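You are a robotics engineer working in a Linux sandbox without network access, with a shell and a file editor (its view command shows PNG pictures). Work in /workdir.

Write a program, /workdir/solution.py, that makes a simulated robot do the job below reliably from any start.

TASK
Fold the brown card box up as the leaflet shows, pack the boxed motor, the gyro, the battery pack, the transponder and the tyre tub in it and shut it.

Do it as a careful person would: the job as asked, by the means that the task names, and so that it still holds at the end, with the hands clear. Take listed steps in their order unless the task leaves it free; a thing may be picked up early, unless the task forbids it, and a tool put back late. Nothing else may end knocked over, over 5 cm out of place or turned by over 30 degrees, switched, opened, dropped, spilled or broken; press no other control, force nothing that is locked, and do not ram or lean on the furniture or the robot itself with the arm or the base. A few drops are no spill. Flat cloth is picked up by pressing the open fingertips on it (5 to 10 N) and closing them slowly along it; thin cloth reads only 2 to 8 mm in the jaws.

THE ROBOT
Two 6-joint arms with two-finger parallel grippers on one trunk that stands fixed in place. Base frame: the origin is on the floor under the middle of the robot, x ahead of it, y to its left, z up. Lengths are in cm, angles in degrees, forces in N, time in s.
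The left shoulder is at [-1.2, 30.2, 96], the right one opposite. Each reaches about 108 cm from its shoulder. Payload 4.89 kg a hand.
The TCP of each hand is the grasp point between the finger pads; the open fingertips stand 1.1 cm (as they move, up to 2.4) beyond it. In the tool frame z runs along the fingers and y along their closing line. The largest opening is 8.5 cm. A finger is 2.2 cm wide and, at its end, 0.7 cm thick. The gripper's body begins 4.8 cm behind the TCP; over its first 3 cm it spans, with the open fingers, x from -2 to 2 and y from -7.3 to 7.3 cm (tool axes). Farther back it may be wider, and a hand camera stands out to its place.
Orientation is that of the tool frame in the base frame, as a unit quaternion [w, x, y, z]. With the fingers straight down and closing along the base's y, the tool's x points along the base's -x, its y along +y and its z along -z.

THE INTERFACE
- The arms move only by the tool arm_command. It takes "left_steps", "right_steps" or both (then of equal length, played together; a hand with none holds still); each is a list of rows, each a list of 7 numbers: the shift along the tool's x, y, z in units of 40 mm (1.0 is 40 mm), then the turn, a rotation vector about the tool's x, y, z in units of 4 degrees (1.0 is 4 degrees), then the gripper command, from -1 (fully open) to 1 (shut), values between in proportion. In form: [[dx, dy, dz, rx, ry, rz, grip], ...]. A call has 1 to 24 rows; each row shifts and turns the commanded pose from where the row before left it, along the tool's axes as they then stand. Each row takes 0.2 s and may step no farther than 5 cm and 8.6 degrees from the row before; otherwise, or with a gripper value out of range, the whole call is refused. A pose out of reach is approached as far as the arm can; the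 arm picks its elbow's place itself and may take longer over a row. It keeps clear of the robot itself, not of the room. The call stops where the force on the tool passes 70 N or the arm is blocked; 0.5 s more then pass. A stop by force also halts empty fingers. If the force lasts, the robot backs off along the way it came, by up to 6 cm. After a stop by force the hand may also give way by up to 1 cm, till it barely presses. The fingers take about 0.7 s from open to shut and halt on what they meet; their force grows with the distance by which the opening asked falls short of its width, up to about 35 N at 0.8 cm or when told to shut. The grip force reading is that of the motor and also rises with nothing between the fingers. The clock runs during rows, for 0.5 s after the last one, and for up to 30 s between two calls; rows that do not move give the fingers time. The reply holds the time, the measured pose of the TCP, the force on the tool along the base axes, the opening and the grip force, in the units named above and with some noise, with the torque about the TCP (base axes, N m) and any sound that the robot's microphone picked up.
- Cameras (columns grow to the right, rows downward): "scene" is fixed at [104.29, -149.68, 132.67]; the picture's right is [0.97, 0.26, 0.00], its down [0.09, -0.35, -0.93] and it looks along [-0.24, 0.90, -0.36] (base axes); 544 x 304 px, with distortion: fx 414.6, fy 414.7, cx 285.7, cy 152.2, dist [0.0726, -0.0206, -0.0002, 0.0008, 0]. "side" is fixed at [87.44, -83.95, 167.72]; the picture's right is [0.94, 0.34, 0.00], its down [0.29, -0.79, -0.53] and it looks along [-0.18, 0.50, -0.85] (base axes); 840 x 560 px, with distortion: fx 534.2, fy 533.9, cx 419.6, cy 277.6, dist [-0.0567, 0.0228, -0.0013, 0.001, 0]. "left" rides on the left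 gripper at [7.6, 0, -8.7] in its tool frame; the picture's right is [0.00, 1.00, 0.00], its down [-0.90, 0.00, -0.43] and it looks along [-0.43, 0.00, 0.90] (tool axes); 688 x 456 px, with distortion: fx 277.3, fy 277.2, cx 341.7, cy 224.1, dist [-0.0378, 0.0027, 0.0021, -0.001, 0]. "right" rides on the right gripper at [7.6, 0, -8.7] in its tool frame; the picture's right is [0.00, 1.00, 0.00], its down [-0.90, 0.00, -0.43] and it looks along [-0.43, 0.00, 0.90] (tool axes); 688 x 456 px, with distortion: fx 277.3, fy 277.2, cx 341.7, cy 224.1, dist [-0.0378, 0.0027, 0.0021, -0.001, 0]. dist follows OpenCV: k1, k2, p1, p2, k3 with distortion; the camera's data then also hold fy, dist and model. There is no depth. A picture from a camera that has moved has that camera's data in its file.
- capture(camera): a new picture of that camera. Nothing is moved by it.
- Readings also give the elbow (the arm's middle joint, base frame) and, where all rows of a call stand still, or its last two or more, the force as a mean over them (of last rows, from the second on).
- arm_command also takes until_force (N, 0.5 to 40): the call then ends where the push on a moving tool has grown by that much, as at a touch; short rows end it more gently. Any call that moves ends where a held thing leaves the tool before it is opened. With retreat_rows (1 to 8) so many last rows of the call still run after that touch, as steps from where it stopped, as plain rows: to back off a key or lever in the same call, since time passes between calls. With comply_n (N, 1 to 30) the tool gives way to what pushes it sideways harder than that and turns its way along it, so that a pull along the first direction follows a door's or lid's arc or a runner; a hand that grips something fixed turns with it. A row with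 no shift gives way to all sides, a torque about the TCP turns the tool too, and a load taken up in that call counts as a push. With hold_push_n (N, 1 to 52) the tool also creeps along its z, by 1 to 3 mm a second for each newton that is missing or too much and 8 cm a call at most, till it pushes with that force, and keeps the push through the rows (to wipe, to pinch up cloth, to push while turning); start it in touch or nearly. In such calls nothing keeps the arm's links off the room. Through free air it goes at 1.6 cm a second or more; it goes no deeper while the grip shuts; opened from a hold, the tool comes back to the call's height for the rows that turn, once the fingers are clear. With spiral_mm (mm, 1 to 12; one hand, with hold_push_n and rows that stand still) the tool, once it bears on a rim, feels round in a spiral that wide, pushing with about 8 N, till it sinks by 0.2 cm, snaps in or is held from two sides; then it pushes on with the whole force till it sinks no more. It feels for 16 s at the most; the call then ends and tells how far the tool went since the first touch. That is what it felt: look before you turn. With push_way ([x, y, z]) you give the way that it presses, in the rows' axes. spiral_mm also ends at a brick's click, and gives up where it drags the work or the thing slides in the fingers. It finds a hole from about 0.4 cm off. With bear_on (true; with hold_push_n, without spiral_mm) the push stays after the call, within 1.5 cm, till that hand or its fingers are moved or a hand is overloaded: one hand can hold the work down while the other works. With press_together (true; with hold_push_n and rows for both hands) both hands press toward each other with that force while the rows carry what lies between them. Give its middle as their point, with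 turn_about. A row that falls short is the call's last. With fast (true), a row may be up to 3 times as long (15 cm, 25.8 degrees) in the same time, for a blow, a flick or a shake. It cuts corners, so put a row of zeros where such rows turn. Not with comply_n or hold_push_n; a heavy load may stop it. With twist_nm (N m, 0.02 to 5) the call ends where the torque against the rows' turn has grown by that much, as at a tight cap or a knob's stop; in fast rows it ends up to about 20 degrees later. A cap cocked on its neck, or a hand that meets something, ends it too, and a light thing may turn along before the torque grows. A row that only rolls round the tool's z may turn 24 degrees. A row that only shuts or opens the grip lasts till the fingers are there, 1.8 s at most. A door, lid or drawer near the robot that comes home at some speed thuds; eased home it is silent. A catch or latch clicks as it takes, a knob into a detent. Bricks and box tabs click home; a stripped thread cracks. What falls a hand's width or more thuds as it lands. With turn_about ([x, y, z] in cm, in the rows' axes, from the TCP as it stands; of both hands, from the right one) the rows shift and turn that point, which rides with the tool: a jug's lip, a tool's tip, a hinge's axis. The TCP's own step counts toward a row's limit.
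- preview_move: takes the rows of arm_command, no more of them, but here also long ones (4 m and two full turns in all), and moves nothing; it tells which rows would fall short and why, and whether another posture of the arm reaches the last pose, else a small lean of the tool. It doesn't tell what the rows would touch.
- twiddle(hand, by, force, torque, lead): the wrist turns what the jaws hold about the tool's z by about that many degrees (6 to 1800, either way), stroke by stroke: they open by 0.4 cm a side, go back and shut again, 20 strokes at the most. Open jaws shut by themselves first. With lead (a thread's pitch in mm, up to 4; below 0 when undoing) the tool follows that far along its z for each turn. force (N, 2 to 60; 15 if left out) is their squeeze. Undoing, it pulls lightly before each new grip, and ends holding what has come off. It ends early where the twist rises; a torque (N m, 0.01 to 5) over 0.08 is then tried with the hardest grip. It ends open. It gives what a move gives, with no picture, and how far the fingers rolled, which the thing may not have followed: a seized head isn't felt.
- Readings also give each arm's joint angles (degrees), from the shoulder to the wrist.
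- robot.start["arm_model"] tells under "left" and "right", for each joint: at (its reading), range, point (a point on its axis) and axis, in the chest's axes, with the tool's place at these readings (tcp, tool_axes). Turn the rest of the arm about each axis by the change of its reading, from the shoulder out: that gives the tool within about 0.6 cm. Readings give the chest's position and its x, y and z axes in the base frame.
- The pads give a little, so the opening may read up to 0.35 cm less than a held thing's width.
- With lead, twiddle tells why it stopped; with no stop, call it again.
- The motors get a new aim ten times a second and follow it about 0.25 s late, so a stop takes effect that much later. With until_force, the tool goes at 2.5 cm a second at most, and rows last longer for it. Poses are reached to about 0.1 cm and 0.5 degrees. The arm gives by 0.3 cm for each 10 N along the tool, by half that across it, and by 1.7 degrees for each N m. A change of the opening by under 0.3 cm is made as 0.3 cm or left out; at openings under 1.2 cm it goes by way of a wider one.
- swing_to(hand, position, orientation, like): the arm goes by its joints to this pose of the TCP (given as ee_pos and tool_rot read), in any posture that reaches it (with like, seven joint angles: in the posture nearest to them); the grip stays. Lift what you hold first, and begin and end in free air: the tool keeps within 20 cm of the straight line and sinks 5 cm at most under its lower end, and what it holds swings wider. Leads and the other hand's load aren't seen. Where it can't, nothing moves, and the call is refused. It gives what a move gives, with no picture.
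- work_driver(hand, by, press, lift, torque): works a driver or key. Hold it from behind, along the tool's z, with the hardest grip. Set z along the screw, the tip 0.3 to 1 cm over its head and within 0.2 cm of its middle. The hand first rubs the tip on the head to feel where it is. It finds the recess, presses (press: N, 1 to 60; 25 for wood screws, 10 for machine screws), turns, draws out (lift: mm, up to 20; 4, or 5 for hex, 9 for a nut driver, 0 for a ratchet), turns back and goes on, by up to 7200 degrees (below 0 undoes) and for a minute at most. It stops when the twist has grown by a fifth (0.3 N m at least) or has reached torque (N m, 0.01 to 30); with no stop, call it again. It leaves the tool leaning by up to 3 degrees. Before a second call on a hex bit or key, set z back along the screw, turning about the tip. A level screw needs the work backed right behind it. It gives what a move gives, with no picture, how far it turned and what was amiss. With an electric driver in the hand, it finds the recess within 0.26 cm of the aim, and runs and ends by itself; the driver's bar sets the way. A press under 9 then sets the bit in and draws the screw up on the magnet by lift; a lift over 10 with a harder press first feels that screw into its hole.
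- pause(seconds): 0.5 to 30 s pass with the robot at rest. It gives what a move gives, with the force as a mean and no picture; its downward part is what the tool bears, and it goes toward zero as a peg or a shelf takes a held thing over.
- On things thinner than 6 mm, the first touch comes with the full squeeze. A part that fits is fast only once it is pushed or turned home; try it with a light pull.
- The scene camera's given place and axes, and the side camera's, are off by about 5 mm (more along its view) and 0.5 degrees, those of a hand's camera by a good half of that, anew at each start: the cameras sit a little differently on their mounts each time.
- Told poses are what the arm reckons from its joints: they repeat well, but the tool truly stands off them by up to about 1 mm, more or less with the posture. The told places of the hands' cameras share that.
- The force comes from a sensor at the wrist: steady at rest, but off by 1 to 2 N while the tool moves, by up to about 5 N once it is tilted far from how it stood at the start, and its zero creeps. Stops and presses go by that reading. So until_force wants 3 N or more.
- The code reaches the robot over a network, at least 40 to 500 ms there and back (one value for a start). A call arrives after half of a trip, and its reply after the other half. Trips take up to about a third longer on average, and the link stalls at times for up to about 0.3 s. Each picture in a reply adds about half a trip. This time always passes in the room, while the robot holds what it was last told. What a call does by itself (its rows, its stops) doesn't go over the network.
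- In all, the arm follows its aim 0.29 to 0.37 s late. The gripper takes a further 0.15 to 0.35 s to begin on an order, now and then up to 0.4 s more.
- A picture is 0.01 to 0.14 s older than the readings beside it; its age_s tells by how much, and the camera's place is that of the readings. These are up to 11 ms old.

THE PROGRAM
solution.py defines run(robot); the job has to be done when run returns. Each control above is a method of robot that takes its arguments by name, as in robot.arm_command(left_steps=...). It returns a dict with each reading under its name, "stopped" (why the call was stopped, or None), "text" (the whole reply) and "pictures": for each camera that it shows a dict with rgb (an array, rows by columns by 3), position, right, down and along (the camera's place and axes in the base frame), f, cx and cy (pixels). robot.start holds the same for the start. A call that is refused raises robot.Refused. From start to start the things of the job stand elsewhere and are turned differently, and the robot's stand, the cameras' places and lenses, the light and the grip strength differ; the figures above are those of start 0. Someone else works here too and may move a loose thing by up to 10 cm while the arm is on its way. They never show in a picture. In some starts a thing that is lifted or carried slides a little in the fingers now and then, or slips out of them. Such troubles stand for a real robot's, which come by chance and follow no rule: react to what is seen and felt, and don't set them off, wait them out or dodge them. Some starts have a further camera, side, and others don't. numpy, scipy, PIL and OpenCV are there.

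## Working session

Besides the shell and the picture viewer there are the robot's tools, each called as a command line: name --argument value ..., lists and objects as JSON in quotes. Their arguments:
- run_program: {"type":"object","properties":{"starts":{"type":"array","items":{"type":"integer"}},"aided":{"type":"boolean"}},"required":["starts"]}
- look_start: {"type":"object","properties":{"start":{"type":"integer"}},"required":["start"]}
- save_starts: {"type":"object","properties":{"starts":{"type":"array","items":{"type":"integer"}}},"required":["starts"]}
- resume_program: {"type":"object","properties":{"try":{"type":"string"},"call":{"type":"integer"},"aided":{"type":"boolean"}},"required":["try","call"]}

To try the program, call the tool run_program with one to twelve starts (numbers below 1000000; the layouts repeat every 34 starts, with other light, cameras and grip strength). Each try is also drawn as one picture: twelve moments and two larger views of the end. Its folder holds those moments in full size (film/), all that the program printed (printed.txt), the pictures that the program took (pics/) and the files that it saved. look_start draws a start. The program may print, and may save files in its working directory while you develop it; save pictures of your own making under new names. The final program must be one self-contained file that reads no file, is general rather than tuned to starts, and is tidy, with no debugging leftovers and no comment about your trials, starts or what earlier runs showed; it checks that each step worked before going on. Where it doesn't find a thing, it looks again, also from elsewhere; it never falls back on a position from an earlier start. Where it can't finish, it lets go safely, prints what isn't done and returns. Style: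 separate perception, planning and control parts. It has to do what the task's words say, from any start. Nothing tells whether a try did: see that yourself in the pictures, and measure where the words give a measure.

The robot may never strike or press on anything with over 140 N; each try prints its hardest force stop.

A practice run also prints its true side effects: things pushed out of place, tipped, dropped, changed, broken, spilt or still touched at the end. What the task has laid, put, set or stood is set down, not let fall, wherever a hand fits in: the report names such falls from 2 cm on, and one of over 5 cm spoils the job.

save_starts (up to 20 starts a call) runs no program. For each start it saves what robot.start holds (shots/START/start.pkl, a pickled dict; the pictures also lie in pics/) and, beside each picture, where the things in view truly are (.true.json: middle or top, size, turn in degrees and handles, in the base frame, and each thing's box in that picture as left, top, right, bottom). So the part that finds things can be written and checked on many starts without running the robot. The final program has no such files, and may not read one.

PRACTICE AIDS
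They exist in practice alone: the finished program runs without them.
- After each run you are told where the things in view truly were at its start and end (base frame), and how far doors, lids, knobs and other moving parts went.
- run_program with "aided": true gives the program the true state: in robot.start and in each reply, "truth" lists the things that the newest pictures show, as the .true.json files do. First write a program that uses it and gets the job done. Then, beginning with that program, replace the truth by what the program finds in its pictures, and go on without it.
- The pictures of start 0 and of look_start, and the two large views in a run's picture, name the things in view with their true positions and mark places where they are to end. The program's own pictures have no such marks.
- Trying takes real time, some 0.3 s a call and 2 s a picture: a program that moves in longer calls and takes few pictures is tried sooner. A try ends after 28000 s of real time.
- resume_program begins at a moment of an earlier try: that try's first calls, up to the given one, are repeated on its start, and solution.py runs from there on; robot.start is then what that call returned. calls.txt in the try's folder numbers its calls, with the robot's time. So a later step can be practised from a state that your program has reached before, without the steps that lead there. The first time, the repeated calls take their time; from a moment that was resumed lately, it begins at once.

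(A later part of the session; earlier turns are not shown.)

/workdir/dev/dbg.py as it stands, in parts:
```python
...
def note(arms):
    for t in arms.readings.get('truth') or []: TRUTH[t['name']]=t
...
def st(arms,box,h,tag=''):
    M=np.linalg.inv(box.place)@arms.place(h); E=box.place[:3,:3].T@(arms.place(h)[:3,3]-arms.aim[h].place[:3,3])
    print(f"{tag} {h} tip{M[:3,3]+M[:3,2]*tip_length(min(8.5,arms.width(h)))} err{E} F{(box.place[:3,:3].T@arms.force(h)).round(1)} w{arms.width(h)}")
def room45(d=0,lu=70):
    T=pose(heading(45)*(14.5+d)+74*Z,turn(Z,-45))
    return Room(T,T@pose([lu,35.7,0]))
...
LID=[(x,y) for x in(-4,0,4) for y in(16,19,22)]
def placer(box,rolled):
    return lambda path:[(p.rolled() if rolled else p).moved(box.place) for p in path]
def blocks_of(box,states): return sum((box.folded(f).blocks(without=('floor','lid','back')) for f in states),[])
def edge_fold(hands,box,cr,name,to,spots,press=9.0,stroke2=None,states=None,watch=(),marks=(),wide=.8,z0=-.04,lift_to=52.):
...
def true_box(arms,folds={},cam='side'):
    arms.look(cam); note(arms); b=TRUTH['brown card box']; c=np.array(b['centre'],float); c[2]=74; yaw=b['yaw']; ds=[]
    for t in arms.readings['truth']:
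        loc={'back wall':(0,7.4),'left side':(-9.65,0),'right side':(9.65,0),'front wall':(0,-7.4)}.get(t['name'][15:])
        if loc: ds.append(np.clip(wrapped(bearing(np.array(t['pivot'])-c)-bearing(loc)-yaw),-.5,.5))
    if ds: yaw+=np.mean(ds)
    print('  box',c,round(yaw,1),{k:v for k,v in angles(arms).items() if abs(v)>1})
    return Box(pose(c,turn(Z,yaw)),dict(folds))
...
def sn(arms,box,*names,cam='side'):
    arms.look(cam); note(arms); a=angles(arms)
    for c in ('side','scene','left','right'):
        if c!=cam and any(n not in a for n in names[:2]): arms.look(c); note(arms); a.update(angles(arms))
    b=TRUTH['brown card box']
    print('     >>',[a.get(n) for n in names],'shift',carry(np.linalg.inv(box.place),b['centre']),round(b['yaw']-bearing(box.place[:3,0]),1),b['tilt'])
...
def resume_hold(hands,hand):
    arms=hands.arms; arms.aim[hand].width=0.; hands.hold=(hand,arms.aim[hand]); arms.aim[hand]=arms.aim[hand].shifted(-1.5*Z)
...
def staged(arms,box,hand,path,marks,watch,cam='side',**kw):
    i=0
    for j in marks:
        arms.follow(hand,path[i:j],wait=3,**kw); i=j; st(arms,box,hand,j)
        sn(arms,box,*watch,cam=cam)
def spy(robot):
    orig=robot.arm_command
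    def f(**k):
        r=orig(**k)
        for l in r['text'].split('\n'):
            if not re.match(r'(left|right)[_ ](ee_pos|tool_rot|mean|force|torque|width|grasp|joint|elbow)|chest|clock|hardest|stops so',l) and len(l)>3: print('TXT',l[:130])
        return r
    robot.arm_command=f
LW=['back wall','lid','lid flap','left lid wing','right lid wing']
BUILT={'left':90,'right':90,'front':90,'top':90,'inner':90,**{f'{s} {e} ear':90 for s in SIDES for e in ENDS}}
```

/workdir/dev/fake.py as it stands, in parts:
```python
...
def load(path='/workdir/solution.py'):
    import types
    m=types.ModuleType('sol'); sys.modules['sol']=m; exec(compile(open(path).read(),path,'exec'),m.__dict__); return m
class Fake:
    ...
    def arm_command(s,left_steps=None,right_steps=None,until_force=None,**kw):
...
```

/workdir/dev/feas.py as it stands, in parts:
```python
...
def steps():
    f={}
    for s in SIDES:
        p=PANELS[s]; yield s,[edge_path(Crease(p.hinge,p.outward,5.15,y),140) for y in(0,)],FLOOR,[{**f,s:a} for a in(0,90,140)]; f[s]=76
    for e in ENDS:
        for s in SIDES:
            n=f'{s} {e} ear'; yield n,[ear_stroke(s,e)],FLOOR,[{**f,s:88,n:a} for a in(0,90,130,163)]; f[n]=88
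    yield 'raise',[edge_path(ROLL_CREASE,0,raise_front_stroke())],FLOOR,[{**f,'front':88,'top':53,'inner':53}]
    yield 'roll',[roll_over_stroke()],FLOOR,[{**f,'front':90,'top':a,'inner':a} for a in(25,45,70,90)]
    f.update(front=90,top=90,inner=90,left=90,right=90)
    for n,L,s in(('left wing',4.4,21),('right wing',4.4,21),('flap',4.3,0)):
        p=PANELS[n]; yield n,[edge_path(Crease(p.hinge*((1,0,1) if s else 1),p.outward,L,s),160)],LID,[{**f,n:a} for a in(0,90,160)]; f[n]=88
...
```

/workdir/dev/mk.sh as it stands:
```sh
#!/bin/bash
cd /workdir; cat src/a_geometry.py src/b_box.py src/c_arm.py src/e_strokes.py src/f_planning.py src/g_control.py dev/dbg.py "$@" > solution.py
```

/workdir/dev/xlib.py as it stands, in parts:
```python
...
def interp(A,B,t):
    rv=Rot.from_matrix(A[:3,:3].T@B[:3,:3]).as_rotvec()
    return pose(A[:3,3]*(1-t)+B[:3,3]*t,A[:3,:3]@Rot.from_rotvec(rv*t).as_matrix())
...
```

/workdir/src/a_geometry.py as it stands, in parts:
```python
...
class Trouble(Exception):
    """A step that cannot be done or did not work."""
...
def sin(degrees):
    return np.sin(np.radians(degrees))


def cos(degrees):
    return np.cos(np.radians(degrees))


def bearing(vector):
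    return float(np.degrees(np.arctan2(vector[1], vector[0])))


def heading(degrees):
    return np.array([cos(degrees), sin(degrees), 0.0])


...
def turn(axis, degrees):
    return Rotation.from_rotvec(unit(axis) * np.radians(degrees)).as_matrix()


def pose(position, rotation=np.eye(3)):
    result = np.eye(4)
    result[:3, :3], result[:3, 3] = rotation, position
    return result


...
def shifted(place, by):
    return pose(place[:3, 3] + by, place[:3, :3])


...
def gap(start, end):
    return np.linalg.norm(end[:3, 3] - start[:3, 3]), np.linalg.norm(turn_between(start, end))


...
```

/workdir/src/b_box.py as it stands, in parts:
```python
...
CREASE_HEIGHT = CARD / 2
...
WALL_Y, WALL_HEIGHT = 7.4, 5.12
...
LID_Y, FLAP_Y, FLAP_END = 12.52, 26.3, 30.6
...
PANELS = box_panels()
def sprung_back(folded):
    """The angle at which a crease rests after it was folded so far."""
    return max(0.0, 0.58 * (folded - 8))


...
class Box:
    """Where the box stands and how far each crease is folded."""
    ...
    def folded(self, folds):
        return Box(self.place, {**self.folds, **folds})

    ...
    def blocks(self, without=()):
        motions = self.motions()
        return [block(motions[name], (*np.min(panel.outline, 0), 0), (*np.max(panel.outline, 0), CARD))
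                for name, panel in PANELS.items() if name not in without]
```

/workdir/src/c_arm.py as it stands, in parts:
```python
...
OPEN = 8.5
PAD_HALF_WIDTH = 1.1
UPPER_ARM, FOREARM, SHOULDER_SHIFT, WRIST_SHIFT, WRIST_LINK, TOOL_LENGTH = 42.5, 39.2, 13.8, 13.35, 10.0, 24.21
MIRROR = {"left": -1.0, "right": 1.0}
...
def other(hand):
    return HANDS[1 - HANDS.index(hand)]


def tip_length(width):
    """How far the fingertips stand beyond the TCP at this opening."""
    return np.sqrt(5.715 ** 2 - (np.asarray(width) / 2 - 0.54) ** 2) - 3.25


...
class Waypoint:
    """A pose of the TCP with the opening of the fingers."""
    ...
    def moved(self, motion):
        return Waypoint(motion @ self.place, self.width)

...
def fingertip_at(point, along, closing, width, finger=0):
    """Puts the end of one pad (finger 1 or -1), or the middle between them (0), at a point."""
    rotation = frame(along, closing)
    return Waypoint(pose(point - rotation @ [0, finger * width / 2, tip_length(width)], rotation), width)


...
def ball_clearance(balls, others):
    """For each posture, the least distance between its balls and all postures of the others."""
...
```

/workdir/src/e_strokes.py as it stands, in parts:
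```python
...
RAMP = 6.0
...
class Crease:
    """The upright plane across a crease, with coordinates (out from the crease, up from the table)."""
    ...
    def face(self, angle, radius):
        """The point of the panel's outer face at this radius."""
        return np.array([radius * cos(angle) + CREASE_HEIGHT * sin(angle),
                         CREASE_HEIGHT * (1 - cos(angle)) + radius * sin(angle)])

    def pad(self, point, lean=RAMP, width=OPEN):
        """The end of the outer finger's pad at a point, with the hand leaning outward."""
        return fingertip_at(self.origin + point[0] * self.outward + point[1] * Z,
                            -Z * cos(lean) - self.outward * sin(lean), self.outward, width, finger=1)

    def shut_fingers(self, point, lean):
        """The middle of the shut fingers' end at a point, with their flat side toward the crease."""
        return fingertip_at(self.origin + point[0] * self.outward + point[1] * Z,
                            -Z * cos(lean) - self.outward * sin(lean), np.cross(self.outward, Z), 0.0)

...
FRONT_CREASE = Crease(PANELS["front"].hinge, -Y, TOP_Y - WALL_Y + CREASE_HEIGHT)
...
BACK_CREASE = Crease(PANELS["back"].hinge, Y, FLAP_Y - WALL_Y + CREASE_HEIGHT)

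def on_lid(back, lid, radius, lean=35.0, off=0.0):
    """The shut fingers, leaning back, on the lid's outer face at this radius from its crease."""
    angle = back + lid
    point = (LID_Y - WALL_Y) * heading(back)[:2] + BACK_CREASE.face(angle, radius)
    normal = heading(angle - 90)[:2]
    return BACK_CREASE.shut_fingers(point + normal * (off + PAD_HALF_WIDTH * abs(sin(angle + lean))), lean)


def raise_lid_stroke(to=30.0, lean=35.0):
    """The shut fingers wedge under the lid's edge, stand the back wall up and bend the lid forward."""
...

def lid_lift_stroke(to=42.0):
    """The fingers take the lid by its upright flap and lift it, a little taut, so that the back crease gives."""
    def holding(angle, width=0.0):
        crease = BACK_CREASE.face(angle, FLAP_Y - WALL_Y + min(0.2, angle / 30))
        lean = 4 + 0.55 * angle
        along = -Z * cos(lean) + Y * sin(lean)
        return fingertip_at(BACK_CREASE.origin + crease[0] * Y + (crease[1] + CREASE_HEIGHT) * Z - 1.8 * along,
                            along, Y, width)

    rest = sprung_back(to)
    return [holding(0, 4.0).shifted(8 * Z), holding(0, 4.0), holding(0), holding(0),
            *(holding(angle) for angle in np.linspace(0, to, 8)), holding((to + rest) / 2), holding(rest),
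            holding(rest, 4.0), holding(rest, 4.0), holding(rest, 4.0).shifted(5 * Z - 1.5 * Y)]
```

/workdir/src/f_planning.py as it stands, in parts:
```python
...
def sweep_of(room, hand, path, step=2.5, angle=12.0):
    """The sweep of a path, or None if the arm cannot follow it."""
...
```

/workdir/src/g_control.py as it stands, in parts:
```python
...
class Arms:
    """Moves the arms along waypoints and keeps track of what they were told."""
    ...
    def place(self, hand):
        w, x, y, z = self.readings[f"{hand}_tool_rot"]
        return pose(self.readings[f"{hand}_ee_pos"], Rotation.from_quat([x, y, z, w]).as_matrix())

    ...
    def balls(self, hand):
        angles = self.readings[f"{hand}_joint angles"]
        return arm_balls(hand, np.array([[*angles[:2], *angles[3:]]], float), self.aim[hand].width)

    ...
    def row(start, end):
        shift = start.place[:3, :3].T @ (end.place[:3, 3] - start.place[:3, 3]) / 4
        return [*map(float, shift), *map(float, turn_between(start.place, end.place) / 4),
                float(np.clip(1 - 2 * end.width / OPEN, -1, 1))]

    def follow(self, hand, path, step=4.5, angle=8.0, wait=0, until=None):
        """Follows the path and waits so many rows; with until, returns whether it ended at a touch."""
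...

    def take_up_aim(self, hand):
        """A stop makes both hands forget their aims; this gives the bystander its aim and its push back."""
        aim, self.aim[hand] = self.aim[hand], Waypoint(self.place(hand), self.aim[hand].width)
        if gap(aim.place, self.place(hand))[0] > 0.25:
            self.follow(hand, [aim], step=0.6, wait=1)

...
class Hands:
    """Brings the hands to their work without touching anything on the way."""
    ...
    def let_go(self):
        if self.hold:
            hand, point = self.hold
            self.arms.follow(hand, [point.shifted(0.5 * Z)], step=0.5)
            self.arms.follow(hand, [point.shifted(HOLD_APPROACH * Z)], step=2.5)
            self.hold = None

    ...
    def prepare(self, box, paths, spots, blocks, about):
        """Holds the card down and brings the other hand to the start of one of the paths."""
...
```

View /workdir/tmp/a.png

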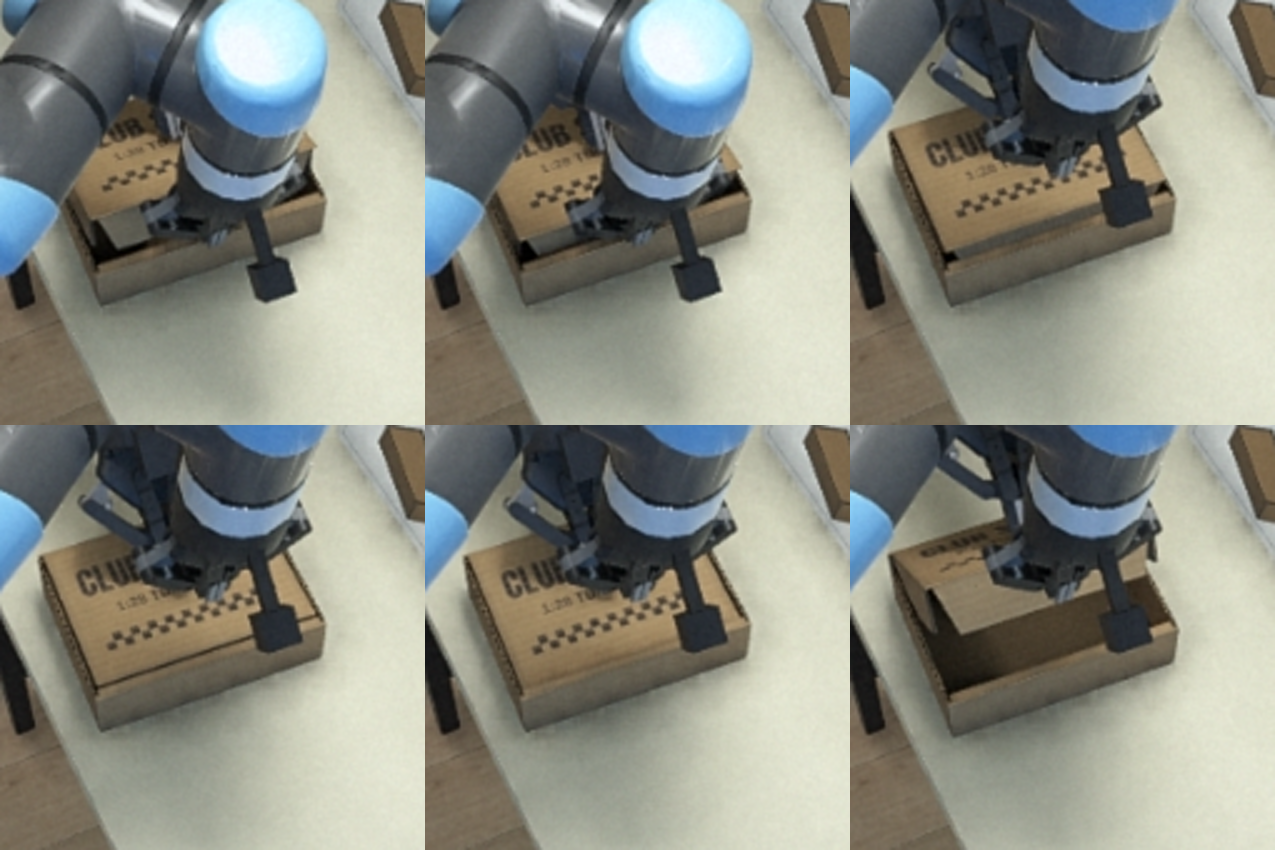

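```bash
cd /workdir
python3 - <<'E'
p='/workdir/src/e_strokes.py'; s=open(p).read()
i=s.index('def lid_lift_stroke')
s=s[:i]+'''def flap_point(back, lid, flap, radius):
    """The point of the flap's outer face at this radius from its crease, in the plane of the back crease."""
    return ((LID_Y - WALL_Y) * heading(back) + (FLAP_Y - LID_Y) * heading(back + lid))[:2] + BACK_CREASE.face(
        back + lid + flap, radius)


def lid_lift_stroke(flap, to=42.0):
    """The fingers take the lid by its flap and lift it, a little taut, so that the back crease gives."""
    def holding(angle, width=0.0):
        slope = angle + flap - 0.2 * angle
        tip = (FLAP_Y - WALL_Y + min(0.12, angle / 30)) * heading(angle) + 1.8 * heading(slope)
        return fingertip_at(BACK_CREASE.origin + tip[0] * Y + (tip[1] + CREASE_HEIGHT) * Z,
                            -Y * cos(slope) - Z * sin(slope), Y, width)

    def drawn_back(point, by):
        return point.shifted(-by * point.place[:3, 2])

    rest = sprung_back(to)
    return [drawn_back(holding(0, 4.0), 5.0).shifted(4 * Z), drawn_back(holding(0, 4.0), 4.0), holding(0, 4.0),
            holding(0), holding(0), *(holding(angle) for angle in np.linspace(0, to, 8)), holding((to + rest) / 2),
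            holding(rest), holding(rest, 4.0), holding(rest, 4.0), drawn_back(holding(rest, 4.0), 6.0)]


def on_flap(lid, flap, radius, lean=15.0, off=0.0):
    """The shut fingers, leaning forward, with their inner edge on the flap's outer face."""
    edge = flap_point(90, lid, flap, radius) + off * heading(lid + flap)[:2]
    return FRONT_CREASE.shut_fingers(np.array([-2 * WALL_Y - edge[0], edge[1]]) + PAD_HALF_WIDTH * heading(-lean)[:2], lean)
'''
open(p,'w').write(s)
p='/workdir/src/g_control.py'; s=open(p).read()
s=s.replace('''    def take_up_aim(''','''    def follow_both(self, paths):
        """Both hands follow their paths in step, a row for each waypoint."""
        steps = {f"{hand}_steps": [self.row(start, end) for start, end in zip([self.aim[hand], *path], path)]
                 for hand, path in paths.items()}
        reply = self.robot.arm_command(**steps)
        self.readings.update(reply)
        for hand, path in paths.items():
            self.aim[hand] = Waypoint(self.place(hand), path[-1].width) if reply["stopped"] else path[-1]
        if reply["stopped"]:
            raise Trouble(f"the arms were stopped: {reply['stopped']}")

    def take_up_aim(''')
open(p,'w').write(s)
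E
cat > dev/e7.py <<'E'
R=6.5
def shut_stroke(r=R):
    a=[on_lid(38,6,15.5,48,off=2.0),on_lid(41,8,11,48,off=.7)]+[on_lid(b,l,q,t) for b,l,q,t in((60,14,10,40),(75,22,8,35),(90,30,r,35))]
    return a+[on_lid(90,l,r) for l in(40,50)]
def closing(hands,box):
    arms=hands.arms
    p=FRONT_CREASE.shut_fingers((.2,5.55),20)
    cand=([q.moved(box.place) for q in(p,p.rolled())],np.array([0,1.])); path=shut_stroke()
    A,_,ra=hands.prepare(box,[path],cand,[],box.blocks()); B=other(A); st(arms,box,B,'hold')
    rb=gap(p.moved(box.place).place,hands.hold[1].place)[1]>90; PA,PB=placer(box,ra),placer(box,rb)
    staged(arms,box,A,PA(path),(7,),LW,step=.8,angle=4)
    arms.follow(B,PB([p.shifted(.6*Z)]),step=.5); hands.hold=None
    arms.follow(B,PB([p.shifted(1*Z-5*Y),on_flap(65,45,3.5,off=.5).shifted(-3*Y)]),step=1.5); sn(arms,box,*LW)
    staged(arms,box,A,PA([on_lid(90,l,R) for l in(58,65)]),(2,),LW,step=.5)
    tuck=[on_flap(65,45,3.5,off=.5)]+[on_flap(65,f,3.5) for f in(55,65,75,85,95,105)]
    print('clear',ball_clearance(sweep_of(hands.room,B,PB(tuck)).balls,arms.balls(A)).min())
    staged(arms,box,B,PB(tuck),(4,7),LW,step=.4); st(arms,box,A)
    for part in (np.linspace(0,.5,6),np.r_[np.linspace(.6,1,5),1,1]):
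        arms.follow_both({A:PA([on_lid(90,65+11*s,R) for s in part]),B:PB([on_flap(65+11*s,105-2*s,3.5-.9*s) for s in part])})
        st(arms,box,B); sn(arms,box,*LW)
    arms.follow(B,[arms.aim[B].shifted(box.place[:3,:3]@(-3*Y+1*Z))],step=.5); sn(arms,box,*LW)
    staged(arms,box,A,PA([on_lid(90,l,R) for l in(82,88,93,96)]+[on_lid(90,90,R,off=z) for z in(1,6)]),(4,6),LW,step=.4)
    arms.robot.pause(seconds=30); sn(arms,box,*LW)
def run(robot):
    spy(robot)
    arms=Arms(robot); room=room45(); hands=Hands(arms,room); note(arms); resume_hold(hands,'left')
    arms.follow('right',[arms.aim['right'].shifted(10*Z)],step=2)
    box=true_box(arms,BUILT)
    for n,L,s,to,z0 in(('left wing',4.4,21,178,.12),('right wing',4.4,21,178,-.04),('flap',4.3,0,110,-.04)):
        p=PANELS[n]
        edge_fold(hands,box,Crease(p.hinge*((1,0,1) if s else 1),p.outward,L,s),n,to,LID,watch=LW,z0=z0)
        box=true_box(arms,{**box.folds,n:sprung_back(min(to,170))})
    spots=[(x,y) for x in(-3,0,3) for y in(-3,0,2)]
    path=lid_lift_stroke(58)
    hand,_,rolled=hands.prepare(box,[path],spots,blocks_of(box,[{'back':b} for b in(0,45)]),box.blocks())
    staged(arms,box,hand,placer(box,rolled)(path),(13,18),LW,step=1.2,angle=4)
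    box=box.folded({'back':21}); path=raise_lid_stroke()
    hand,_,rolled=hands.prepare(box,[path],spots,blocks_of(box,[{'back':b,'lid':l} for b,l in((45,0),(90,0),(90,30))]),box.blocks())
    staged(arms,box,hand,placer(box,rolled)(path),(17,),LW,step=1.2,angle=4)
    hands.let_go()
    box=true_box(arms,{**box.folds,'back':43,'lid':10})
    closing(hands,box)
E
dev/mk.sh dev/e7.py; python3 - <<'E'
import sys; sys.path.insert(0,'/workdir/dev')
from fake import *
m=load(); globals().update(m.__dict__)
room=room45(); box=Box(pose([63.6,-24.2,74],turn(Z,41.2)),{})
for f in (45,58,105):
    p=on_flap(65,f,3.5); print(p.place[:3,3]+p.place[:3,2]*tip_length(0),p.place[:3,0])
p=on_flap(76,103,2.6); print(p.place[:3,3]+p.place[:3,2]*tip_length(0))
for ra in (0,1):
  for rb in (0,1):
    a=sweep_of(room,'left',placer(box,ra)([on_lid(90,65,R)])); b=sweep_of(room,'right',placer(box,rb)([on_flap(65,f,3.5) for f in(45,105)]))
    print(ra,rb,a and b and ball_clearance(a.balls,b.balls).min())
print(len(lid_lift_stroke(58)))
E
```

```text
[ 0.   -9.49  9.75] [-0.   -0.97 -0.26]
[ 0.   -9.17  9.03] [-0.   -0.97 -0.26]
[ 0.   -6.91  7.39] [-0.   -0.97 -0.26]
[ 0.   -7.23  5.72]
0 0 6.119017814250025
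0 1 2.569952440905363
1 0 None
1 1 None
18
```

resume_program --try "031_start0" --call 234 --aided true

```text
start 0: the program ran to its end; ended at 828 s after 124 calls; force stops 0; side effects: parcel flap is still touched; parcel good tag was dropped, not set down; picture: runs/036_start0/film.png
truly, at the start (base frame, cm): brown card box middle [80.3, -33.7, 74.1], turned 41.0 degrees; boxed motor middle [106.7, -54.8, 75.2], turned 19.0 degrees; brown card box inside top [80.2, -33.6, 74.3], turned 41.0 degrees; gyro middle [102.7, -35.6, 75.0], turned 107.0 degrees; battery pack middle [97.3, -52.7, 75.2], turned 117.0 degrees; transponder middle [43.2, 2.0, 75.0], turned 131.0 degrees; tyre tub middle [45.0, -9.5, 75.1], turned 168.0 degrees; brown card box lid flap middle [61.7, -12.1, 74.1], turned to 0.0 degrees (shut 90.0, open 0.0); brown card box lid middle [67.6, -19.0, 74.1], turned to 0.0 degrees (shut 90.0, open 0.0); brown card box right lid wing middle [75.9, -11.5, 74.1], turned to 0.0 degrees (shut 90.0, open 0.0); brown card box left lid wing middle [59.0, -26.0, 74.1], turned to 0.0 degrees (shut 90.0, open 0.0); card box leaflet middle [89.8, -9.1, 88.5], turned -45.0 degrees; brown card box back wall middle [73.8, -26.1, 74.1], turned to -0.0 degrees (shut 90.0, open 0.0); brown card box left back ear middle [64.6, -34.1, 74.1], turned to 0.0 degrees (shut 90.0, open 0.0); brown card box right back ear middle [83.1, -18.2, 74.1], turned to 0.0 degrees (shut 90.0, open 0.0); brown card box left side middle [71.0, -41.7, 74.1], turned to 0.0 degrees (shut 90.0, open 0.0)
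truly, at the end (base frame, cm): brown card box middle [64.4, -24.7, 74.1], turned 42.0 degrees; boxed motor middle [106.7, -54.8, 75.2], turned 19.0 degrees; gyro middle [102.7, -35.6, 75.0], turned 107.0 degrees; battery pack middle [97.3, -52.7, 75.2], turned 117.0 degrees; transponder middle [56.2, 20.2, 75.0], turned 134.0 degrees; tyre tub middle [61.4, 10.1, 75.1], turned 166.0 degrees; brown card box lid flap middle [68.9, -29.8, 82.2], turned to 62.1 degrees (shut 90.0, open 0.0); brown card box wall top middle [69.1, -30.0, 79.3], turned to 84.3 degrees (shut 90.0, open 0.0); brown card box front wall middle [69.3, -30.2, 76.7], turned to 89.5 degrees (shut 90.0, open 0.0); brown card box lid middle [63.6, -23.8, 81.5], turned to 75.1 degrees (shut 90.0, open 0.0); brown card box inner wall middle [68.9, -29.7, 76.8], turned to 94.9 degrees (shut 90.0, open 0.0); brown card box back wall middle [59.3, -19.0, 76.7], turned to 86.1 degrees (shut 90.0, open 0.0); brown card box right lid wing middle [71.0, -18.4, 79.7], turned to 92.0 degrees (shut 90.0, open 0.0); brown card box left lid wing middle [57.4, -30.5, 79.7], turned to 92.3 degrees (shut 90.0, open 0.0); brown card box right back ear middle [64.8, -14.9, 76.8], turned to 90.7 degrees (shut 90.0, open 0.0); brown card box left back ear middle [54.6, -23.9, 76.7], turned to 89.3 degrees (shut 90.0, open 0.0)
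truly, parts that move: brown card box lid flap turns from 90 (shut) to 0 (open) degrees: 0 at the start, 0 to 111.4 on the way, 62.1 at the end; brown card box lid turns from 90 (shut) to 0 (open) degrees: 0 at the start, -0.1 to 85.7 on the way, 75.1 at the end; brown card box right lid wing turns from 90 (shut) to 0 (open) degrees: 0 at the start, 0 to 172 on the way, 92 at the end; brown card box left lid wing turns from 90 (shut) to 0 (open) degrees: 0 at the start, 0 to 172 on the way, 92.3 at the end; brown card box back wall turns from 90 (shut) to 0 (open) degrees: -0 at the start, -0.1 to 90.5 on the way, 86.1 at the end; brown card box left back ear turns from 90 (shut) to 0 (open) degrees: 0 at the start, 0 to 90.1 on the way, 89.3 at the end; brown card box right back ear turns from 90 (shut) to 0 (open) degrees: 0 at the start, 0 to 91 on the way, 90.7 at the end; brown card box left side turns from 90 (shut) to 0 (open) degrees: 0 at the start, 0 to 88.9 on the way, 88.9 at the end
 0.27 -0.02] F[0.8 9.1 3.7] w8.58
     >> [0, 0, 19, 92, 92] shift [ 0.15 -0.13  0.2 ] 0.3 0
14 left tip[-0.01 22.84  3.25] err[-0.    0.1   0.02] F[0.2 2.8 2.3] w5.6
     >> [0, 0, 103, 92, 92] shift [ 0.15 -0.13  0.2 ] 0.3 0
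     >> [0, 0, 56, 92, 92] shift [ 0.15 -0.13  0.2 ] 0.3 0
  box [ 63.7 -24.1  74. ] 41.8 {'left back ear': 88, 'right back ear': 91, 'lid flap': 56, 'left lid wing': 92, 'right lid wing': 92, 'left side': 89, 'right side': 89}
13 left tip[ 0.04 21.32 14.62] err[ 0.03 -0.17 -0.04] F[ 1.6 -3.  -4.2] w0.29
     >> [36, 9, 47, None, None] shift [-0.  -0.   0.1] 0.2 0
18 left tip[ 0.03 27.4  14.08] err[ 0.02 -0.1   0.03] F[ 0.8  0.6 -0.5] w4.0
     >> [12, 0, 52, None, None] shift [ 0.07 -0.07  0.1 ] 0.2 0
17 left tip[-0.03 23.96 13.03] err[-0.04 -0.03  0.11] F[ 0.6  2.6 -1.3] w0.0
     >> [38, 8, 52, None, None] shift [ 0.07 -0.07  0.1 ] 0.2 0
  box [ 63.8 -24.1  74. ] 41.7 {'lid flap': 52, 'wall top': 83, 'inner wall': 96, 'lid': 8, 'front wall': 90, 'left back ear': 89, 'left side': 89, 'right back ear': 91, 'right side': 89}
hold right tip[ 0.03 -7.79  5.3 ] err[ 0.04 -0.2   1.31] F[-4.   0.6 29.9] w0.0
7 left tip[0.05 2.6  9.68] err[0.05 0.03 0.04] F[-0.1  3.3  1. ] w0.0
     >> [90, 48, 52, 92, 92] shift [ 0.07 -0.07  0.4 ] 0.3 2
     >> [90, 46, 52, 92, 92] shift [ 0.1  -0.49  0.1 ] 0.3 0
2 left tip[0.08 1.64 8.36] err[ 0.09 -0.02  0.05] F[1.  2.7 2.6] w0.0
     >> [90, 60, 52, 92, 92] shift [ 0.11 -0.63  0.1 ] 0.3 0
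clear 6.012324261126919
4 right tip[ 0.   -8.57  8.22] err[ 0.01 -0.05 -0.  ] F[-0.3 -1.6  0.6] w0.0
     >> [90, 60, 89, 92, 92] shift [ 0.11 -0.63  0.1 ] 0.3 0
7 right tip[ 0.02 -6.98  7.39] err[ 0.03 -0.07  0.01] F[-1.3 -2.4  0.7] w0.0
     >> [90, 61, 111, 92, 92] shift [ 0.11 -0.63  0.1 ] 0.3 0
 left tip[0.08 1.68 8.33] err[0.08 0.01 0.02] F[0.7 3.7 0.9] w0.0
 right tip[ 0.02 -7.18  6.53] err[ 0.03 -0.08 -0.03] F[-0.9 -1.6  0.4] w0.0
     >> [90, 64, 111, 92, 92] shift [ 0.11 -0.63  0.1 ] 0.3 0
 right tip[ 0.02 -7.27  5.64] err[ 0.03 -0.04 -0.08] F[-0.4 -1.8  0.6] w0.0
     >> [90, 68, 111, 92, 92] shift [ 0.11 -0.63  0.1 ] 0.3 0
     >> [90, 72, 65, 92, 92] shift [ 0.11 -0.63  0.1 ] 0.3 0
4 left tip[0.09 0.95 6.25] err[0.09 0.1  0.79] F[ 1.1  5.9 14.2] w0.0
     >> [90, 86, 36, 92, 92] shift [ 0.04 -0.71  0.1 ] 0.3 0
6 left tip[ 0.09  0.9  12.1 ] err[ 0.09 -0.01  0.05] F[ 0.7  1.7 -1. ] w0.0
     >> [86, 75, 62, 92, 92] shift [ 0.05 -0.85  0.1 ] 0.3 0
     >> [86, 75, 62, 92, 92] shift [ 0.05 -0.85  0.1 ] 0.3 0
```

```bash
cd /workdir; grep -n -B1 capture runs/036_start0/calls.txt | tail -62 | head -24 | tr '\n' ' '; python3 - <<'E'
p='/workdir/dev/e7.py'; s=open(p).read()
i=s.index('def closing')
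s='''R=9.
def shut_stroke(r=R):
    a=[on_lid(34,6,15.5,50,off=2.0),on_lid(38,8,11,50,off=.7)]+[on_lid(b,l,q,t) for b,l,q,t in((60,14,10,40),(75,22,9,35),(90,30,r,35))]
    return a+[on_lid(90,l,r) for l in(42,55)]
def closing(hands,box):
    arms=hands.arms; L=25
    p=FRONT_CREASE.shut_fingers((.1,5.5),L)
    cand=([q.moved(box.place) for q in(p,p.rolled())],np.array([0,1.])); path=shut_stroke()
    A,_,ra=hands.prepare(box,[path],cand,[],box.blocks()); B=other(A); st(arms,box,B,'hold')
    rb=gap(p.moved(box.place).place,hands.hold[1].place)[1]>90; PA,PB=placer(box,ra),placer(box,rb)
    staged(arms,box,A,PA(path),(7,),LW,step=.8,angle=4)
    arms.follow(B,PB([p.shifted(.6*Z)]),step=.5); hands.hold=None
    arms.follow(B,PB([p.shifted(1*Z-5*Y),on_flap(66,42,3.3,L,off=.7).shifted(-3*Y)]),step=1.5); sn(arms,box,*LW)
    staged(arms,box,A,PA([on_lid(90,l,R) for l in(60,67)]),(2,),LW,step=.5)
    tuck=[on_flap(66,42,3.3,L,off=.7)]+[on_flap(66,f,r,L) for f,r in zip((52,64,74,84,94,103),np.linspace(3.3,2.8,6))]
    print('clear',ball_clearance(sweep_of(hands.room,B,PB(tuck)).balls,arms.balls(A)).min())
    staged(arms,box,B,PB(tuck),(4,7),LW,step=.4); st(arms,box,A)
    for part in (np.linspace(0,.5,6),np.r_[np.linspace(.6,1,5),1,1]):
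        arms.follow_both({A:PA([on_lid(90,67+12*s,R) for s in part]),B:PB([on_flap(66+11*s,103-3*s,2.8-.7*s,L) for s in part])})
        st(arms,box,B); sn(arms,box,*LW)
    b=on_flap(77,100,2.1,L); part=np.r_[np.linspace(.1,1,10),1,1]
    arms.follow_both({A:PA([on_lid(90,79+6*s,R) for s in part]),B:PB([b.shifted(-2*s*s*Y) for s in part])}); sn(arms,box,*LW)
    arms.follow(B,[arms.aim[B].shifted(box.place[:3,:3]@(-3*Y+3*Z))],step=1.5)
    staged(arms,box,A,PA([on_lid(90,l,R) for l in(88,94)]+[on_lid(90,90,R,off=z) for z in(1,6)]),(2,4),LW,step=.4)
    arms.robot.pause(seconds=30); sn(arms,box,*LW)
def run(robot):
    spy(robot)
    arms=Arms(robot); room=room45(); hands=Hands(arms,room); note(arms)
    box=true_box(arms,{**BUILT,'flap':52,'left wing':92,'right wing':92,'back':38,'lid':8})
    closing(hands,box)
'''
open(p,'w').write(s)
E
dev/mk.sh dev/e7.py
```

```text
-- 255-255 581.8 s arm_command 256:256 581.8 s capture -- 258-258 591.4 s arm_command 259:259 591.5 s capture 260-260 595.3 s arm_command 261:261 595.4 s capture 262:262 595.5 s capture -- 278-278 634.1 s arm_command 279:279 634.2 s capture -- 281-281 643.8 s arm_command 282:282 643.9 s capture 283-283 648.6 s arm_command 284:284 648.6 s capture 285:285 648.8 s capture -- 293-293 668.4 s arm_command 294:294 668.5 s capture -- 296-296 676.1 s arm_command 297:297 676.2 s capture 
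```

```bash
cd /workdir; sed -n '296,325p' runs/036_start0/calls.txt | tr '\n' ';'
```

```text
296 676.1 s arm_command;297 676.2 s capture;298 679.4 s arm_command;299 679.5 s capture;300 679.6 s capture;301 681.8 s arm_command;302 683.3 s arm_command;303 688.3 s arm_command;304 690.2 s arm_command;305 691.5 s arm_command;306 693.9 s arm_command;307 695.6 s arm_command;308 697.4 s arm_command;309 702.9 s arm_command;310 704.9 s arm_command;311 705.0 s capture;312 709.4 s arm_command;313 709.5 s capture;314 711.5 s arm_command;315 713.1 s arm_command;316 718.4 s arm_command;317 720.4 s arm_command;318 721.7 s arm_command;319 724.0 s arm_command;320 725.6 s arm_command;321 730.5 s arm_command;322 736.1 s arm_command;323 741.6 s arm_command;324 745.8 s arm_command;325 745.9 s capture;
```

```bash
cd /workdir; sed -n '325,331p' runs/036_start0/calls.txt | tr '\n' ';'
```

```text
325 745.9 s capture;326 747.5 s arm_command;327 749.0 s arm_command;328 749.1 s capture;329 750.9 s arm_command;330 752.8 s arm_command;331 754.2 s arm_command;
```

resume_program --try "036_start0" --call 327 --aided true

```text
start 0: the program ran to its end; ended at 831 s after 32 calls; force stops 0; side effects: parcel lid is still touched; parcel good tag was dropped, not set down; picture: runs/037_start0/film.png
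truly, at the start (base frame, cm): brown card box middle [80.3, -33.7, 74.1], turned 41.0 degrees; boxed motor middle [106.7, -54.8, 75.2], turned 19.0 degrees; brown card box inside top [80.2, -33.6, 74.3], turned 41.0 degrees; gyro middle [102.7, -35.6, 75.0], turned 107.0 degrees; battery pack middle [97.3, -52.7, 75.2], turned 117.0 degrees; transponder middle [43.2, 2.0, 75.0], turned 131.0 degrees; tyre tub middle [45.0, -9.5, 75.1], turned 168.0 degrees; brown card box lid flap middle [61.7, -12.1, 74.1], turned to 0.0 degrees (shut 90.0, open 0.0); brown card box lid middle [67.6, -19.0, 74.1], turned to 0.0 degrees (shut 90.0, open 0.0); brown card box right lid wing middle [75.9, -11.5, 74.1], turned to 0.0 degrees (shut 90.0, open 0.0); brown card box left lid wing middle [59.0, -26.0, 74.1], turned to 0.0 degrees (shut 90.0, open 0.0); card box leaflet middle [89.8, -9.1, 88.5], turned -45.0 degrees; brown card box back wall middle [73.8, -26.1, 74.1], turned to -0.0 degrees (shut 90.0, open 0.0); brown card box left back ear middle [64.6, -34.1, 74.1], turned to 0.0 degrees (shut 90.0, open 0.0); brown card box right back ear middle [83.1, -18.2, 74.1], turned to 0.0 degrees (shut 90.0, open 0.0); brown card box left side middle [71.0, -41.7, 74.1], turned to 0.0 degrees (shut 90.0, open 0.0)
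truly, at the end (base frame, cm): brown card box middle [63.1, -23.2, 74.1], turned 42.0 degrees; boxed motor middle [106.7, -54.8, 75.2], turned 19.0 degrees; brown card box inside top [62.9, -23.0, 74.3], turned 42.0 degrees; gyro middle [102.7, -35.6, 75.0], turned 107.0 degrees; battery pack middle [97.3, -52.7, 75.2], turned 117.0 degrees; transponder middle [56.2, 20.2, 75.0], turned 134.0 degrees; tyre tub middle [61.4, 10.1, 75.1], turned 166.0 degrees; brown card box lid flap middle [66.9, -27.5, 86.7], turned to 29.4 degrees (shut 90.0, open 0.0); brown card box lid middle [61.6, -21.6, 82.9], turned to 64.4 degrees (shut 90.0, open 0.0); brown card box wall top middle [67.8, -28.5, 79.3], turned to 83.8 degrees (shut 90.0, open 0.0); brown card box front wall middle [68.0, -28.7, 76.7], turned to 89.5 degrees (shut 90.0, open 0.0); brown card box inner wall middle [67.5, -28.2, 76.8], turned to 95.3 degrees (shut 90.0, open 0.0); brown card box left lid wing middle [55.7, -28.6, 81.4], turned to 92.3 degrees (shut 90.0, open 0.0); brown card box right lid wing middle [69.3, -16.4, 81.4], turned to 91.9 degrees (shut 90.0, open 0.0); brown card box left front ear middle [62.7, -32.9, 76.7], turned to 89.6 degrees (shut 90.0, open 0.0); brown card box right front ear middle [72.8, -23.9, 76.8], turned to 89.6 degrees (shut 90.0, open 0.0)
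truly, parts that move: brown card box lid flap turns from 90 (shut) to 0 (open) degrees: 0 at the start, 0 to 103 on the way, 29.4 at the end; brown card box lid turns from 90 (shut) to 0 (open) degrees: 0 at the start, -0.1 to 87.7 on the way, 64.4 at the end; brown card box right lid wing turns from 90 (shut) to 0 (open) degrees: 0 at the start, 0 to 92 on the way, 91.9 at the end; brown card box left lid wing turns from 90 (shut) to 0 (open) degrees: 0 at the start, 0 to 172 on the way, 92.3 at the end; brown card box back wall turns from 90 (shut) to 0 (open) degrees: -0 at the start, -0.1 to 90.5 on the way, 83.4 at the end; brown card box left back ear turns from 90 (shut) to 0 (open) degrees: 0 at the start, 0 to 90.1 on the way, 90 at the end; brown card box right back ear turns from 90 (shut) to 0 (open) degrees: 0 at the start, 0 to 91 on the way, 90.8 at the end; brown card box left side turns from 90 (shut) to 0 (open) degrees: 0 at the start, 0 to 88.8 on the way, 88.8 at the end
  box [ 63.8 -24.1  74. ] 41.7 {'lid flap': 52, 'wall top': 83, 'inner wall': 96, 'lid': 8, 'front wall': 90, 'left back ear': 89, 'left side': 89, 'right back ear': 91, 'right side': 89}
hold right tip[ 0.03 -7.7   5.28] err[ 0.02 -0.2   1.22] F[-4.2 -0.5 28.4] w0.0
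7 left tip[-0.13  0.21 10.61] err[-0.13  0.09  0.06] F[0.6 3.6 1.1] w0.0
     >> [90, 53, 52, 92, None] shift [0.07 0.07 0.3 ] 0.3 2
     >> [90, 54, 52, 92, None] shift [ 0.07 -0.07  0.1 ] 0.3 0
2 left tip[-0.02 -0.71  9.14] err[-0.02  0.02  0.01] F[0.2 2.1 1. ] w0.0
     >> [90, 65, 52, 92, None] shift [ 0.08 -0.21  0.1 ] 0.3 0
clear 4.970225403192959
4 right tip[-0.01 -8.33  8.12] err[-0.01 -0.02 -0.  ] F[-1.2 -0.9  1. ] w0.0
     >> [90, 67, 68, 92, None] shift [0.12 0.29 0.1 ] 0.3 0
7 right tip[ 0.   -6.89  7.64] err[-0.01 -0.01 -0.04] F[-0.6 -1.3  0.9] w0.0
     >> [89, 71, 71, 92, None] shift [0.13 1.35 0.1 ] 0.3 0
 left tip[-0.01 -0.72  9.13] err[-0.01  0.02 -0.  ] F[0.5 2.7 0.1] w0.0
 right tip[ 0.04 -7.1   6.7 ] err[ 0.04  0.03 -0.05] F[-0.4 -0.4  0.8] w0.0
     >> [89, 76, 63, 92, None] shift [0.13 1.49 0.1 ] 0.3 0
 right tip[ 0.02 -7.26  5.79] err[ 0.01  0.03 -0.02] F[-0.8 -0.2  0.2] w0.0
     >> [90, 80, 57, 92, None] shift [0.13 1.49 0.1 ] 0.3 0
     >> [90, 84, 48, 92, None] shift [0.06 1.42 0.1 ] 0.3 0
2 left tip[-0.1  -1.52  6.22] err[-0.1   0.13  0.73] F[-0.3  7.2 14. ] w0.0
     >> [90, 88, 9, 92, None] shift [0.13 1.35 0.1 ] 0.3 0
4 left tip[-0.11 -1.47 12.09] err[-0.11  0.12  0.04] F[ 0.5  1.6 -1. ] w0.0
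     >> [83, 64, 29, 92, None] shift [0.08 1.14 0.1 ] 0.3 0
     >> [83, 64, 29, 92, None] shift [0.08 1.14 0.1 ] 0.3 0
```

```bash
cd /workdir; python3 - <<'E'
p='/workdir/src/e_strokes.py'; s=open(p).read()
i=s.index('def on_lid'); j=s.index('def flap_point')
s=s[:i]+'''def lid_point(back, lid, radius):
    """The point of the lid's outer face at this radius from its crease, in the plane of the back crease."""
    return (LID_Y - WALL_Y) * heading(back)[:2] + (0, CREASE_HEIGHT) + (BACK_CREASE.face(back + lid, radius) - (0, CREASE_HEIGHT))


def on_lid(back, lid, radius, off=0.0, lean=50.0):
    """The open hand leans back, with the end of its upper finger on the lid."""
    angle = back + lid
    off += FINGER_THICKNESS * max(0.0, sin(angle + lean))
    return BACK_CREASE.pad(lid_point(back, lid, radius) + off * heading(angle - 90)[:2], lean, finger=-1)


def astride_lid(lid):
    """One finger backs the upright back wall while the other bears on the lid."""
    behind = BACK_CREASE.face(90, WALL_HEIGHT - 1.1)
    radii = np.linspace(6, 9, 31)
    spans = np.array([lid_point(90, lid, radius) - behind for radius in radii])
    span = [np.interp(OPEN, np.linalg.norm(spans, axis=1), part) for part in spans.T]
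    return BACK_CREASE.pad(behind, bearing((-span[0], span[1])))


def lower_lid_stroke(to=55.0):
    start = on_lid(26, 4, 12.8, off=2.0)
    rise = [on_lid(back, 4, 12.6) for back in np.linspace(26, 86, 7)]
    over = [on_lid(90, lid, radius) for lid, radius in ((10, 11.0), (20, 9.2), (30, 7.7), (38, 7.6))]
    return [start.shifted(4 * Y + 6 * Z), start.shifted(2 * Y), start, *rise, *over, astride_lid(46), astride_lid(to)]


'''+s[j:]
s=s.replace('''    def pad(self, point, lean=RAMP, width=OPEN):
        """The end of the outer finger's pad at a point, with the hand leaning outward."""''','''    def pad(self, point, lean=RAMP, width=OPEN, finger=1):
        """The end of the outer (1) or inner (-1) finger's pad at a point, with the hand leaning outward."""''').replace("self.outward, width, finger=1)","self.outward, width, finger)")
s=s.replace("(LID_Y - WALL_Y) * heading(back)[:2] + (0, CREASE_HEIGHT) + (BACK_CREASE.face(back + lid, radius) - (0, CREASE_HEIGHT))","(LID_Y - WALL_Y) * heading(back)[:2] + BACK_CREASE.face(back + lid, radius)")
open(p,'w').write(s)
p='/workdir/src/c_arm.py'; s=open(p).read()
s=s.replace("PAD_HALF_WIDTH = 1.1\n","PAD_HALF_WIDTH, FINGER_THICKNESS = 1.1, 0.7\n")
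open(p,'w').write(s)
E
cat > dev/e7.py <<'E'
def closing(hands,box):
    arms=hands.arms; L=25
    p=FRONT_CREASE.shut_fingers((.1,5.5),L)
    cand=([q.moved(box.place) for q in(p,p.rolled())],np.array([0,1.])); path=lower_lid_stroke()
    A,_,ra=hands.prepare(box,[path],cand,[],box.blocks()); B=other(A); st(arms,box,B,'hold')
    rb=gap(p.moved(box.place).place,hands.hold[1].place)[1]>90; PA,PB=placer(box,ra),placer(box,rb)
    staged(arms,box,A,PA(path),(10,16),LW,step=.8,angle=4)
    arms.follow(B,PB([p.shifted(.6*Z)]),step=.5); hands.hold=None
    arms.follow(B,PB([p.shifted(1*Z-5*Y),on_flap(66,42,3.3,L,off=.7).shifted(-3*Y)]),step=1.5); sn(arms,box,*LW)
    staged(arms,box,A,PA([astride_lid(l) for l in(60,67)]),(2,),LW,step=.5,angle=3)
    tuck=[on_flap(66,42,3.3,L,off=.7)]+[on_flap(66,f,r,L) for f,r in zip((52,64,74,84,94,103),np.linspace(3.3,2.8,6))]
    print('clear',ball_clearance(sweep_of(hands.room,B,PB(tuck)).balls,arms.balls(A)).min())
    staged(arms,box,B,PB(tuck),(4,7),LW,step=.4); st(arms,box,A)
    for part in (np.linspace(0,.5,6),np.r_[np.linspace(.6,1,5),1,1]):
        arms.follow_both({A:PA([astride_lid(67+12*s) for s in part]),B:PB([on_flap(66+11*s,103-3*s,2.8-.7*s,L) for s in part])})
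        st(arms,box,B); sn(arms,box,*LW)
    b=on_flap(77,100,2.1,L); part=np.r_[np.linspace(.1,1,10),1,1]
    arms.follow_both({A:PA([astride_lid(79+6*s) for s in part]),B:PB([b.shifted(-2*s*s*Y) for s in part])}); sn(arms,box,*LW)
    arms.follow(B,[arms.aim[B].shifted(box.place[:3,:3]@(-3*Y+3*Z))],step=1.5)
    staged(arms,box,A,PA([astride_lid(l) for l in(88,94)]+[astride_lid(92).shifted(z*Z+.6*Y) for z in(.6,6)]),(2,4),LW,step=.4,angle=2)
    arms.robot.pause(seconds=30); sn(arms,box,*LW)
def run(robot):
    spy(robot)
    arms=Arms(robot); room=room45(); hands=Hands(arms,room); note(arms)
    box=true_box(arms,{**BUILT,'flap':52,'left wing':92,'right wing':92,'back':38,'lid':8})
    closing(hands,box)
E
dev/mk.sh dev/e7.py;  python3 - <<'E'
import sys; sys.path.insert(0,'/workdir/dev')
from fake import *
m=load(); globals().update(m.__dict__)
room=room45(); box=Box(pose([63.6,-24.2,74],turn(Z,41.2)),{})
for p in lower_lid_stroke()+[astride_lid(l) for l in (67,79,94)]:
    P=p.place; t=P[:3,3]+P[:3,2]*m.tip_length(p.width)
    print((t+P[:3,1]*p.width/2)[1:].round(2),(t-P[:3,1]*p.width/2)[1:].round(2),round(p.width,2),round(np.degrees(np.arcsin(P[1,2]))))
for ra in (0,1):
    a=sweep_of(room,'left',placer(box,ra)(lower_lid_stroke()+[astride_lid(79)])); b=sweep_of(room,'right',placer(box,0)([on_flap(65,f,3.5,25) for f in(45,105)]))
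    print(ra,a and (a.room,ball_clearance(a.balls,b.balls).min()))
E
```

```text
[33.97  5.82] [28.51 12.34] 8.5 -50
[31.97 -0.18] [26.51  6.34] 8.5 -50
[29.97 -0.18] [24.51  6.34] 8.5 -50
[28.8   1.46] [23.33  7.97] 8.5 -50
[27.2  4.1] [21.74 10.61] 8.5 -50
[25.16  6.43] [19.7  12.95] 8.5 -50
[22.73  8.39] [17.26 14.9 ] 8.5 -50
[19.97  9.9 ] [14.5  16.41] 8.5 -50
[16.97 10.9 ] [11.5  17.41] 8.5 -50
[13.82 11.35] [ 8.36 17.86] 8.5 -50
[11.45  9.68] [ 5.98 16.19] 8.5 -50
[10.08  7.54] [ 4.62 14.05] 8.5 -50
[9.25 5.56] [ 3.79 12.07] 8.5 -50
[8.32 4.85] [ 2.86 11.37] 8.5 -50
[7.55 4.17] [ 2.05 10.65] 8.5 -50
[7.55 4.17] [1.19 9.8 ] 8.5 -42
[7.55 4.17] [0.22 8.48] 8.5 -30
[7.55 4.17] [-0.48  6.95] 8.5 -19
[7.55 4.17] [-0.92  4.84] 8.5 -5
0 (np.float64(-1.764369051492281), np.float64(4.314868008884601))
1 (np.float64(-1.764369051492281), np.float64(4.314868008884601))
```

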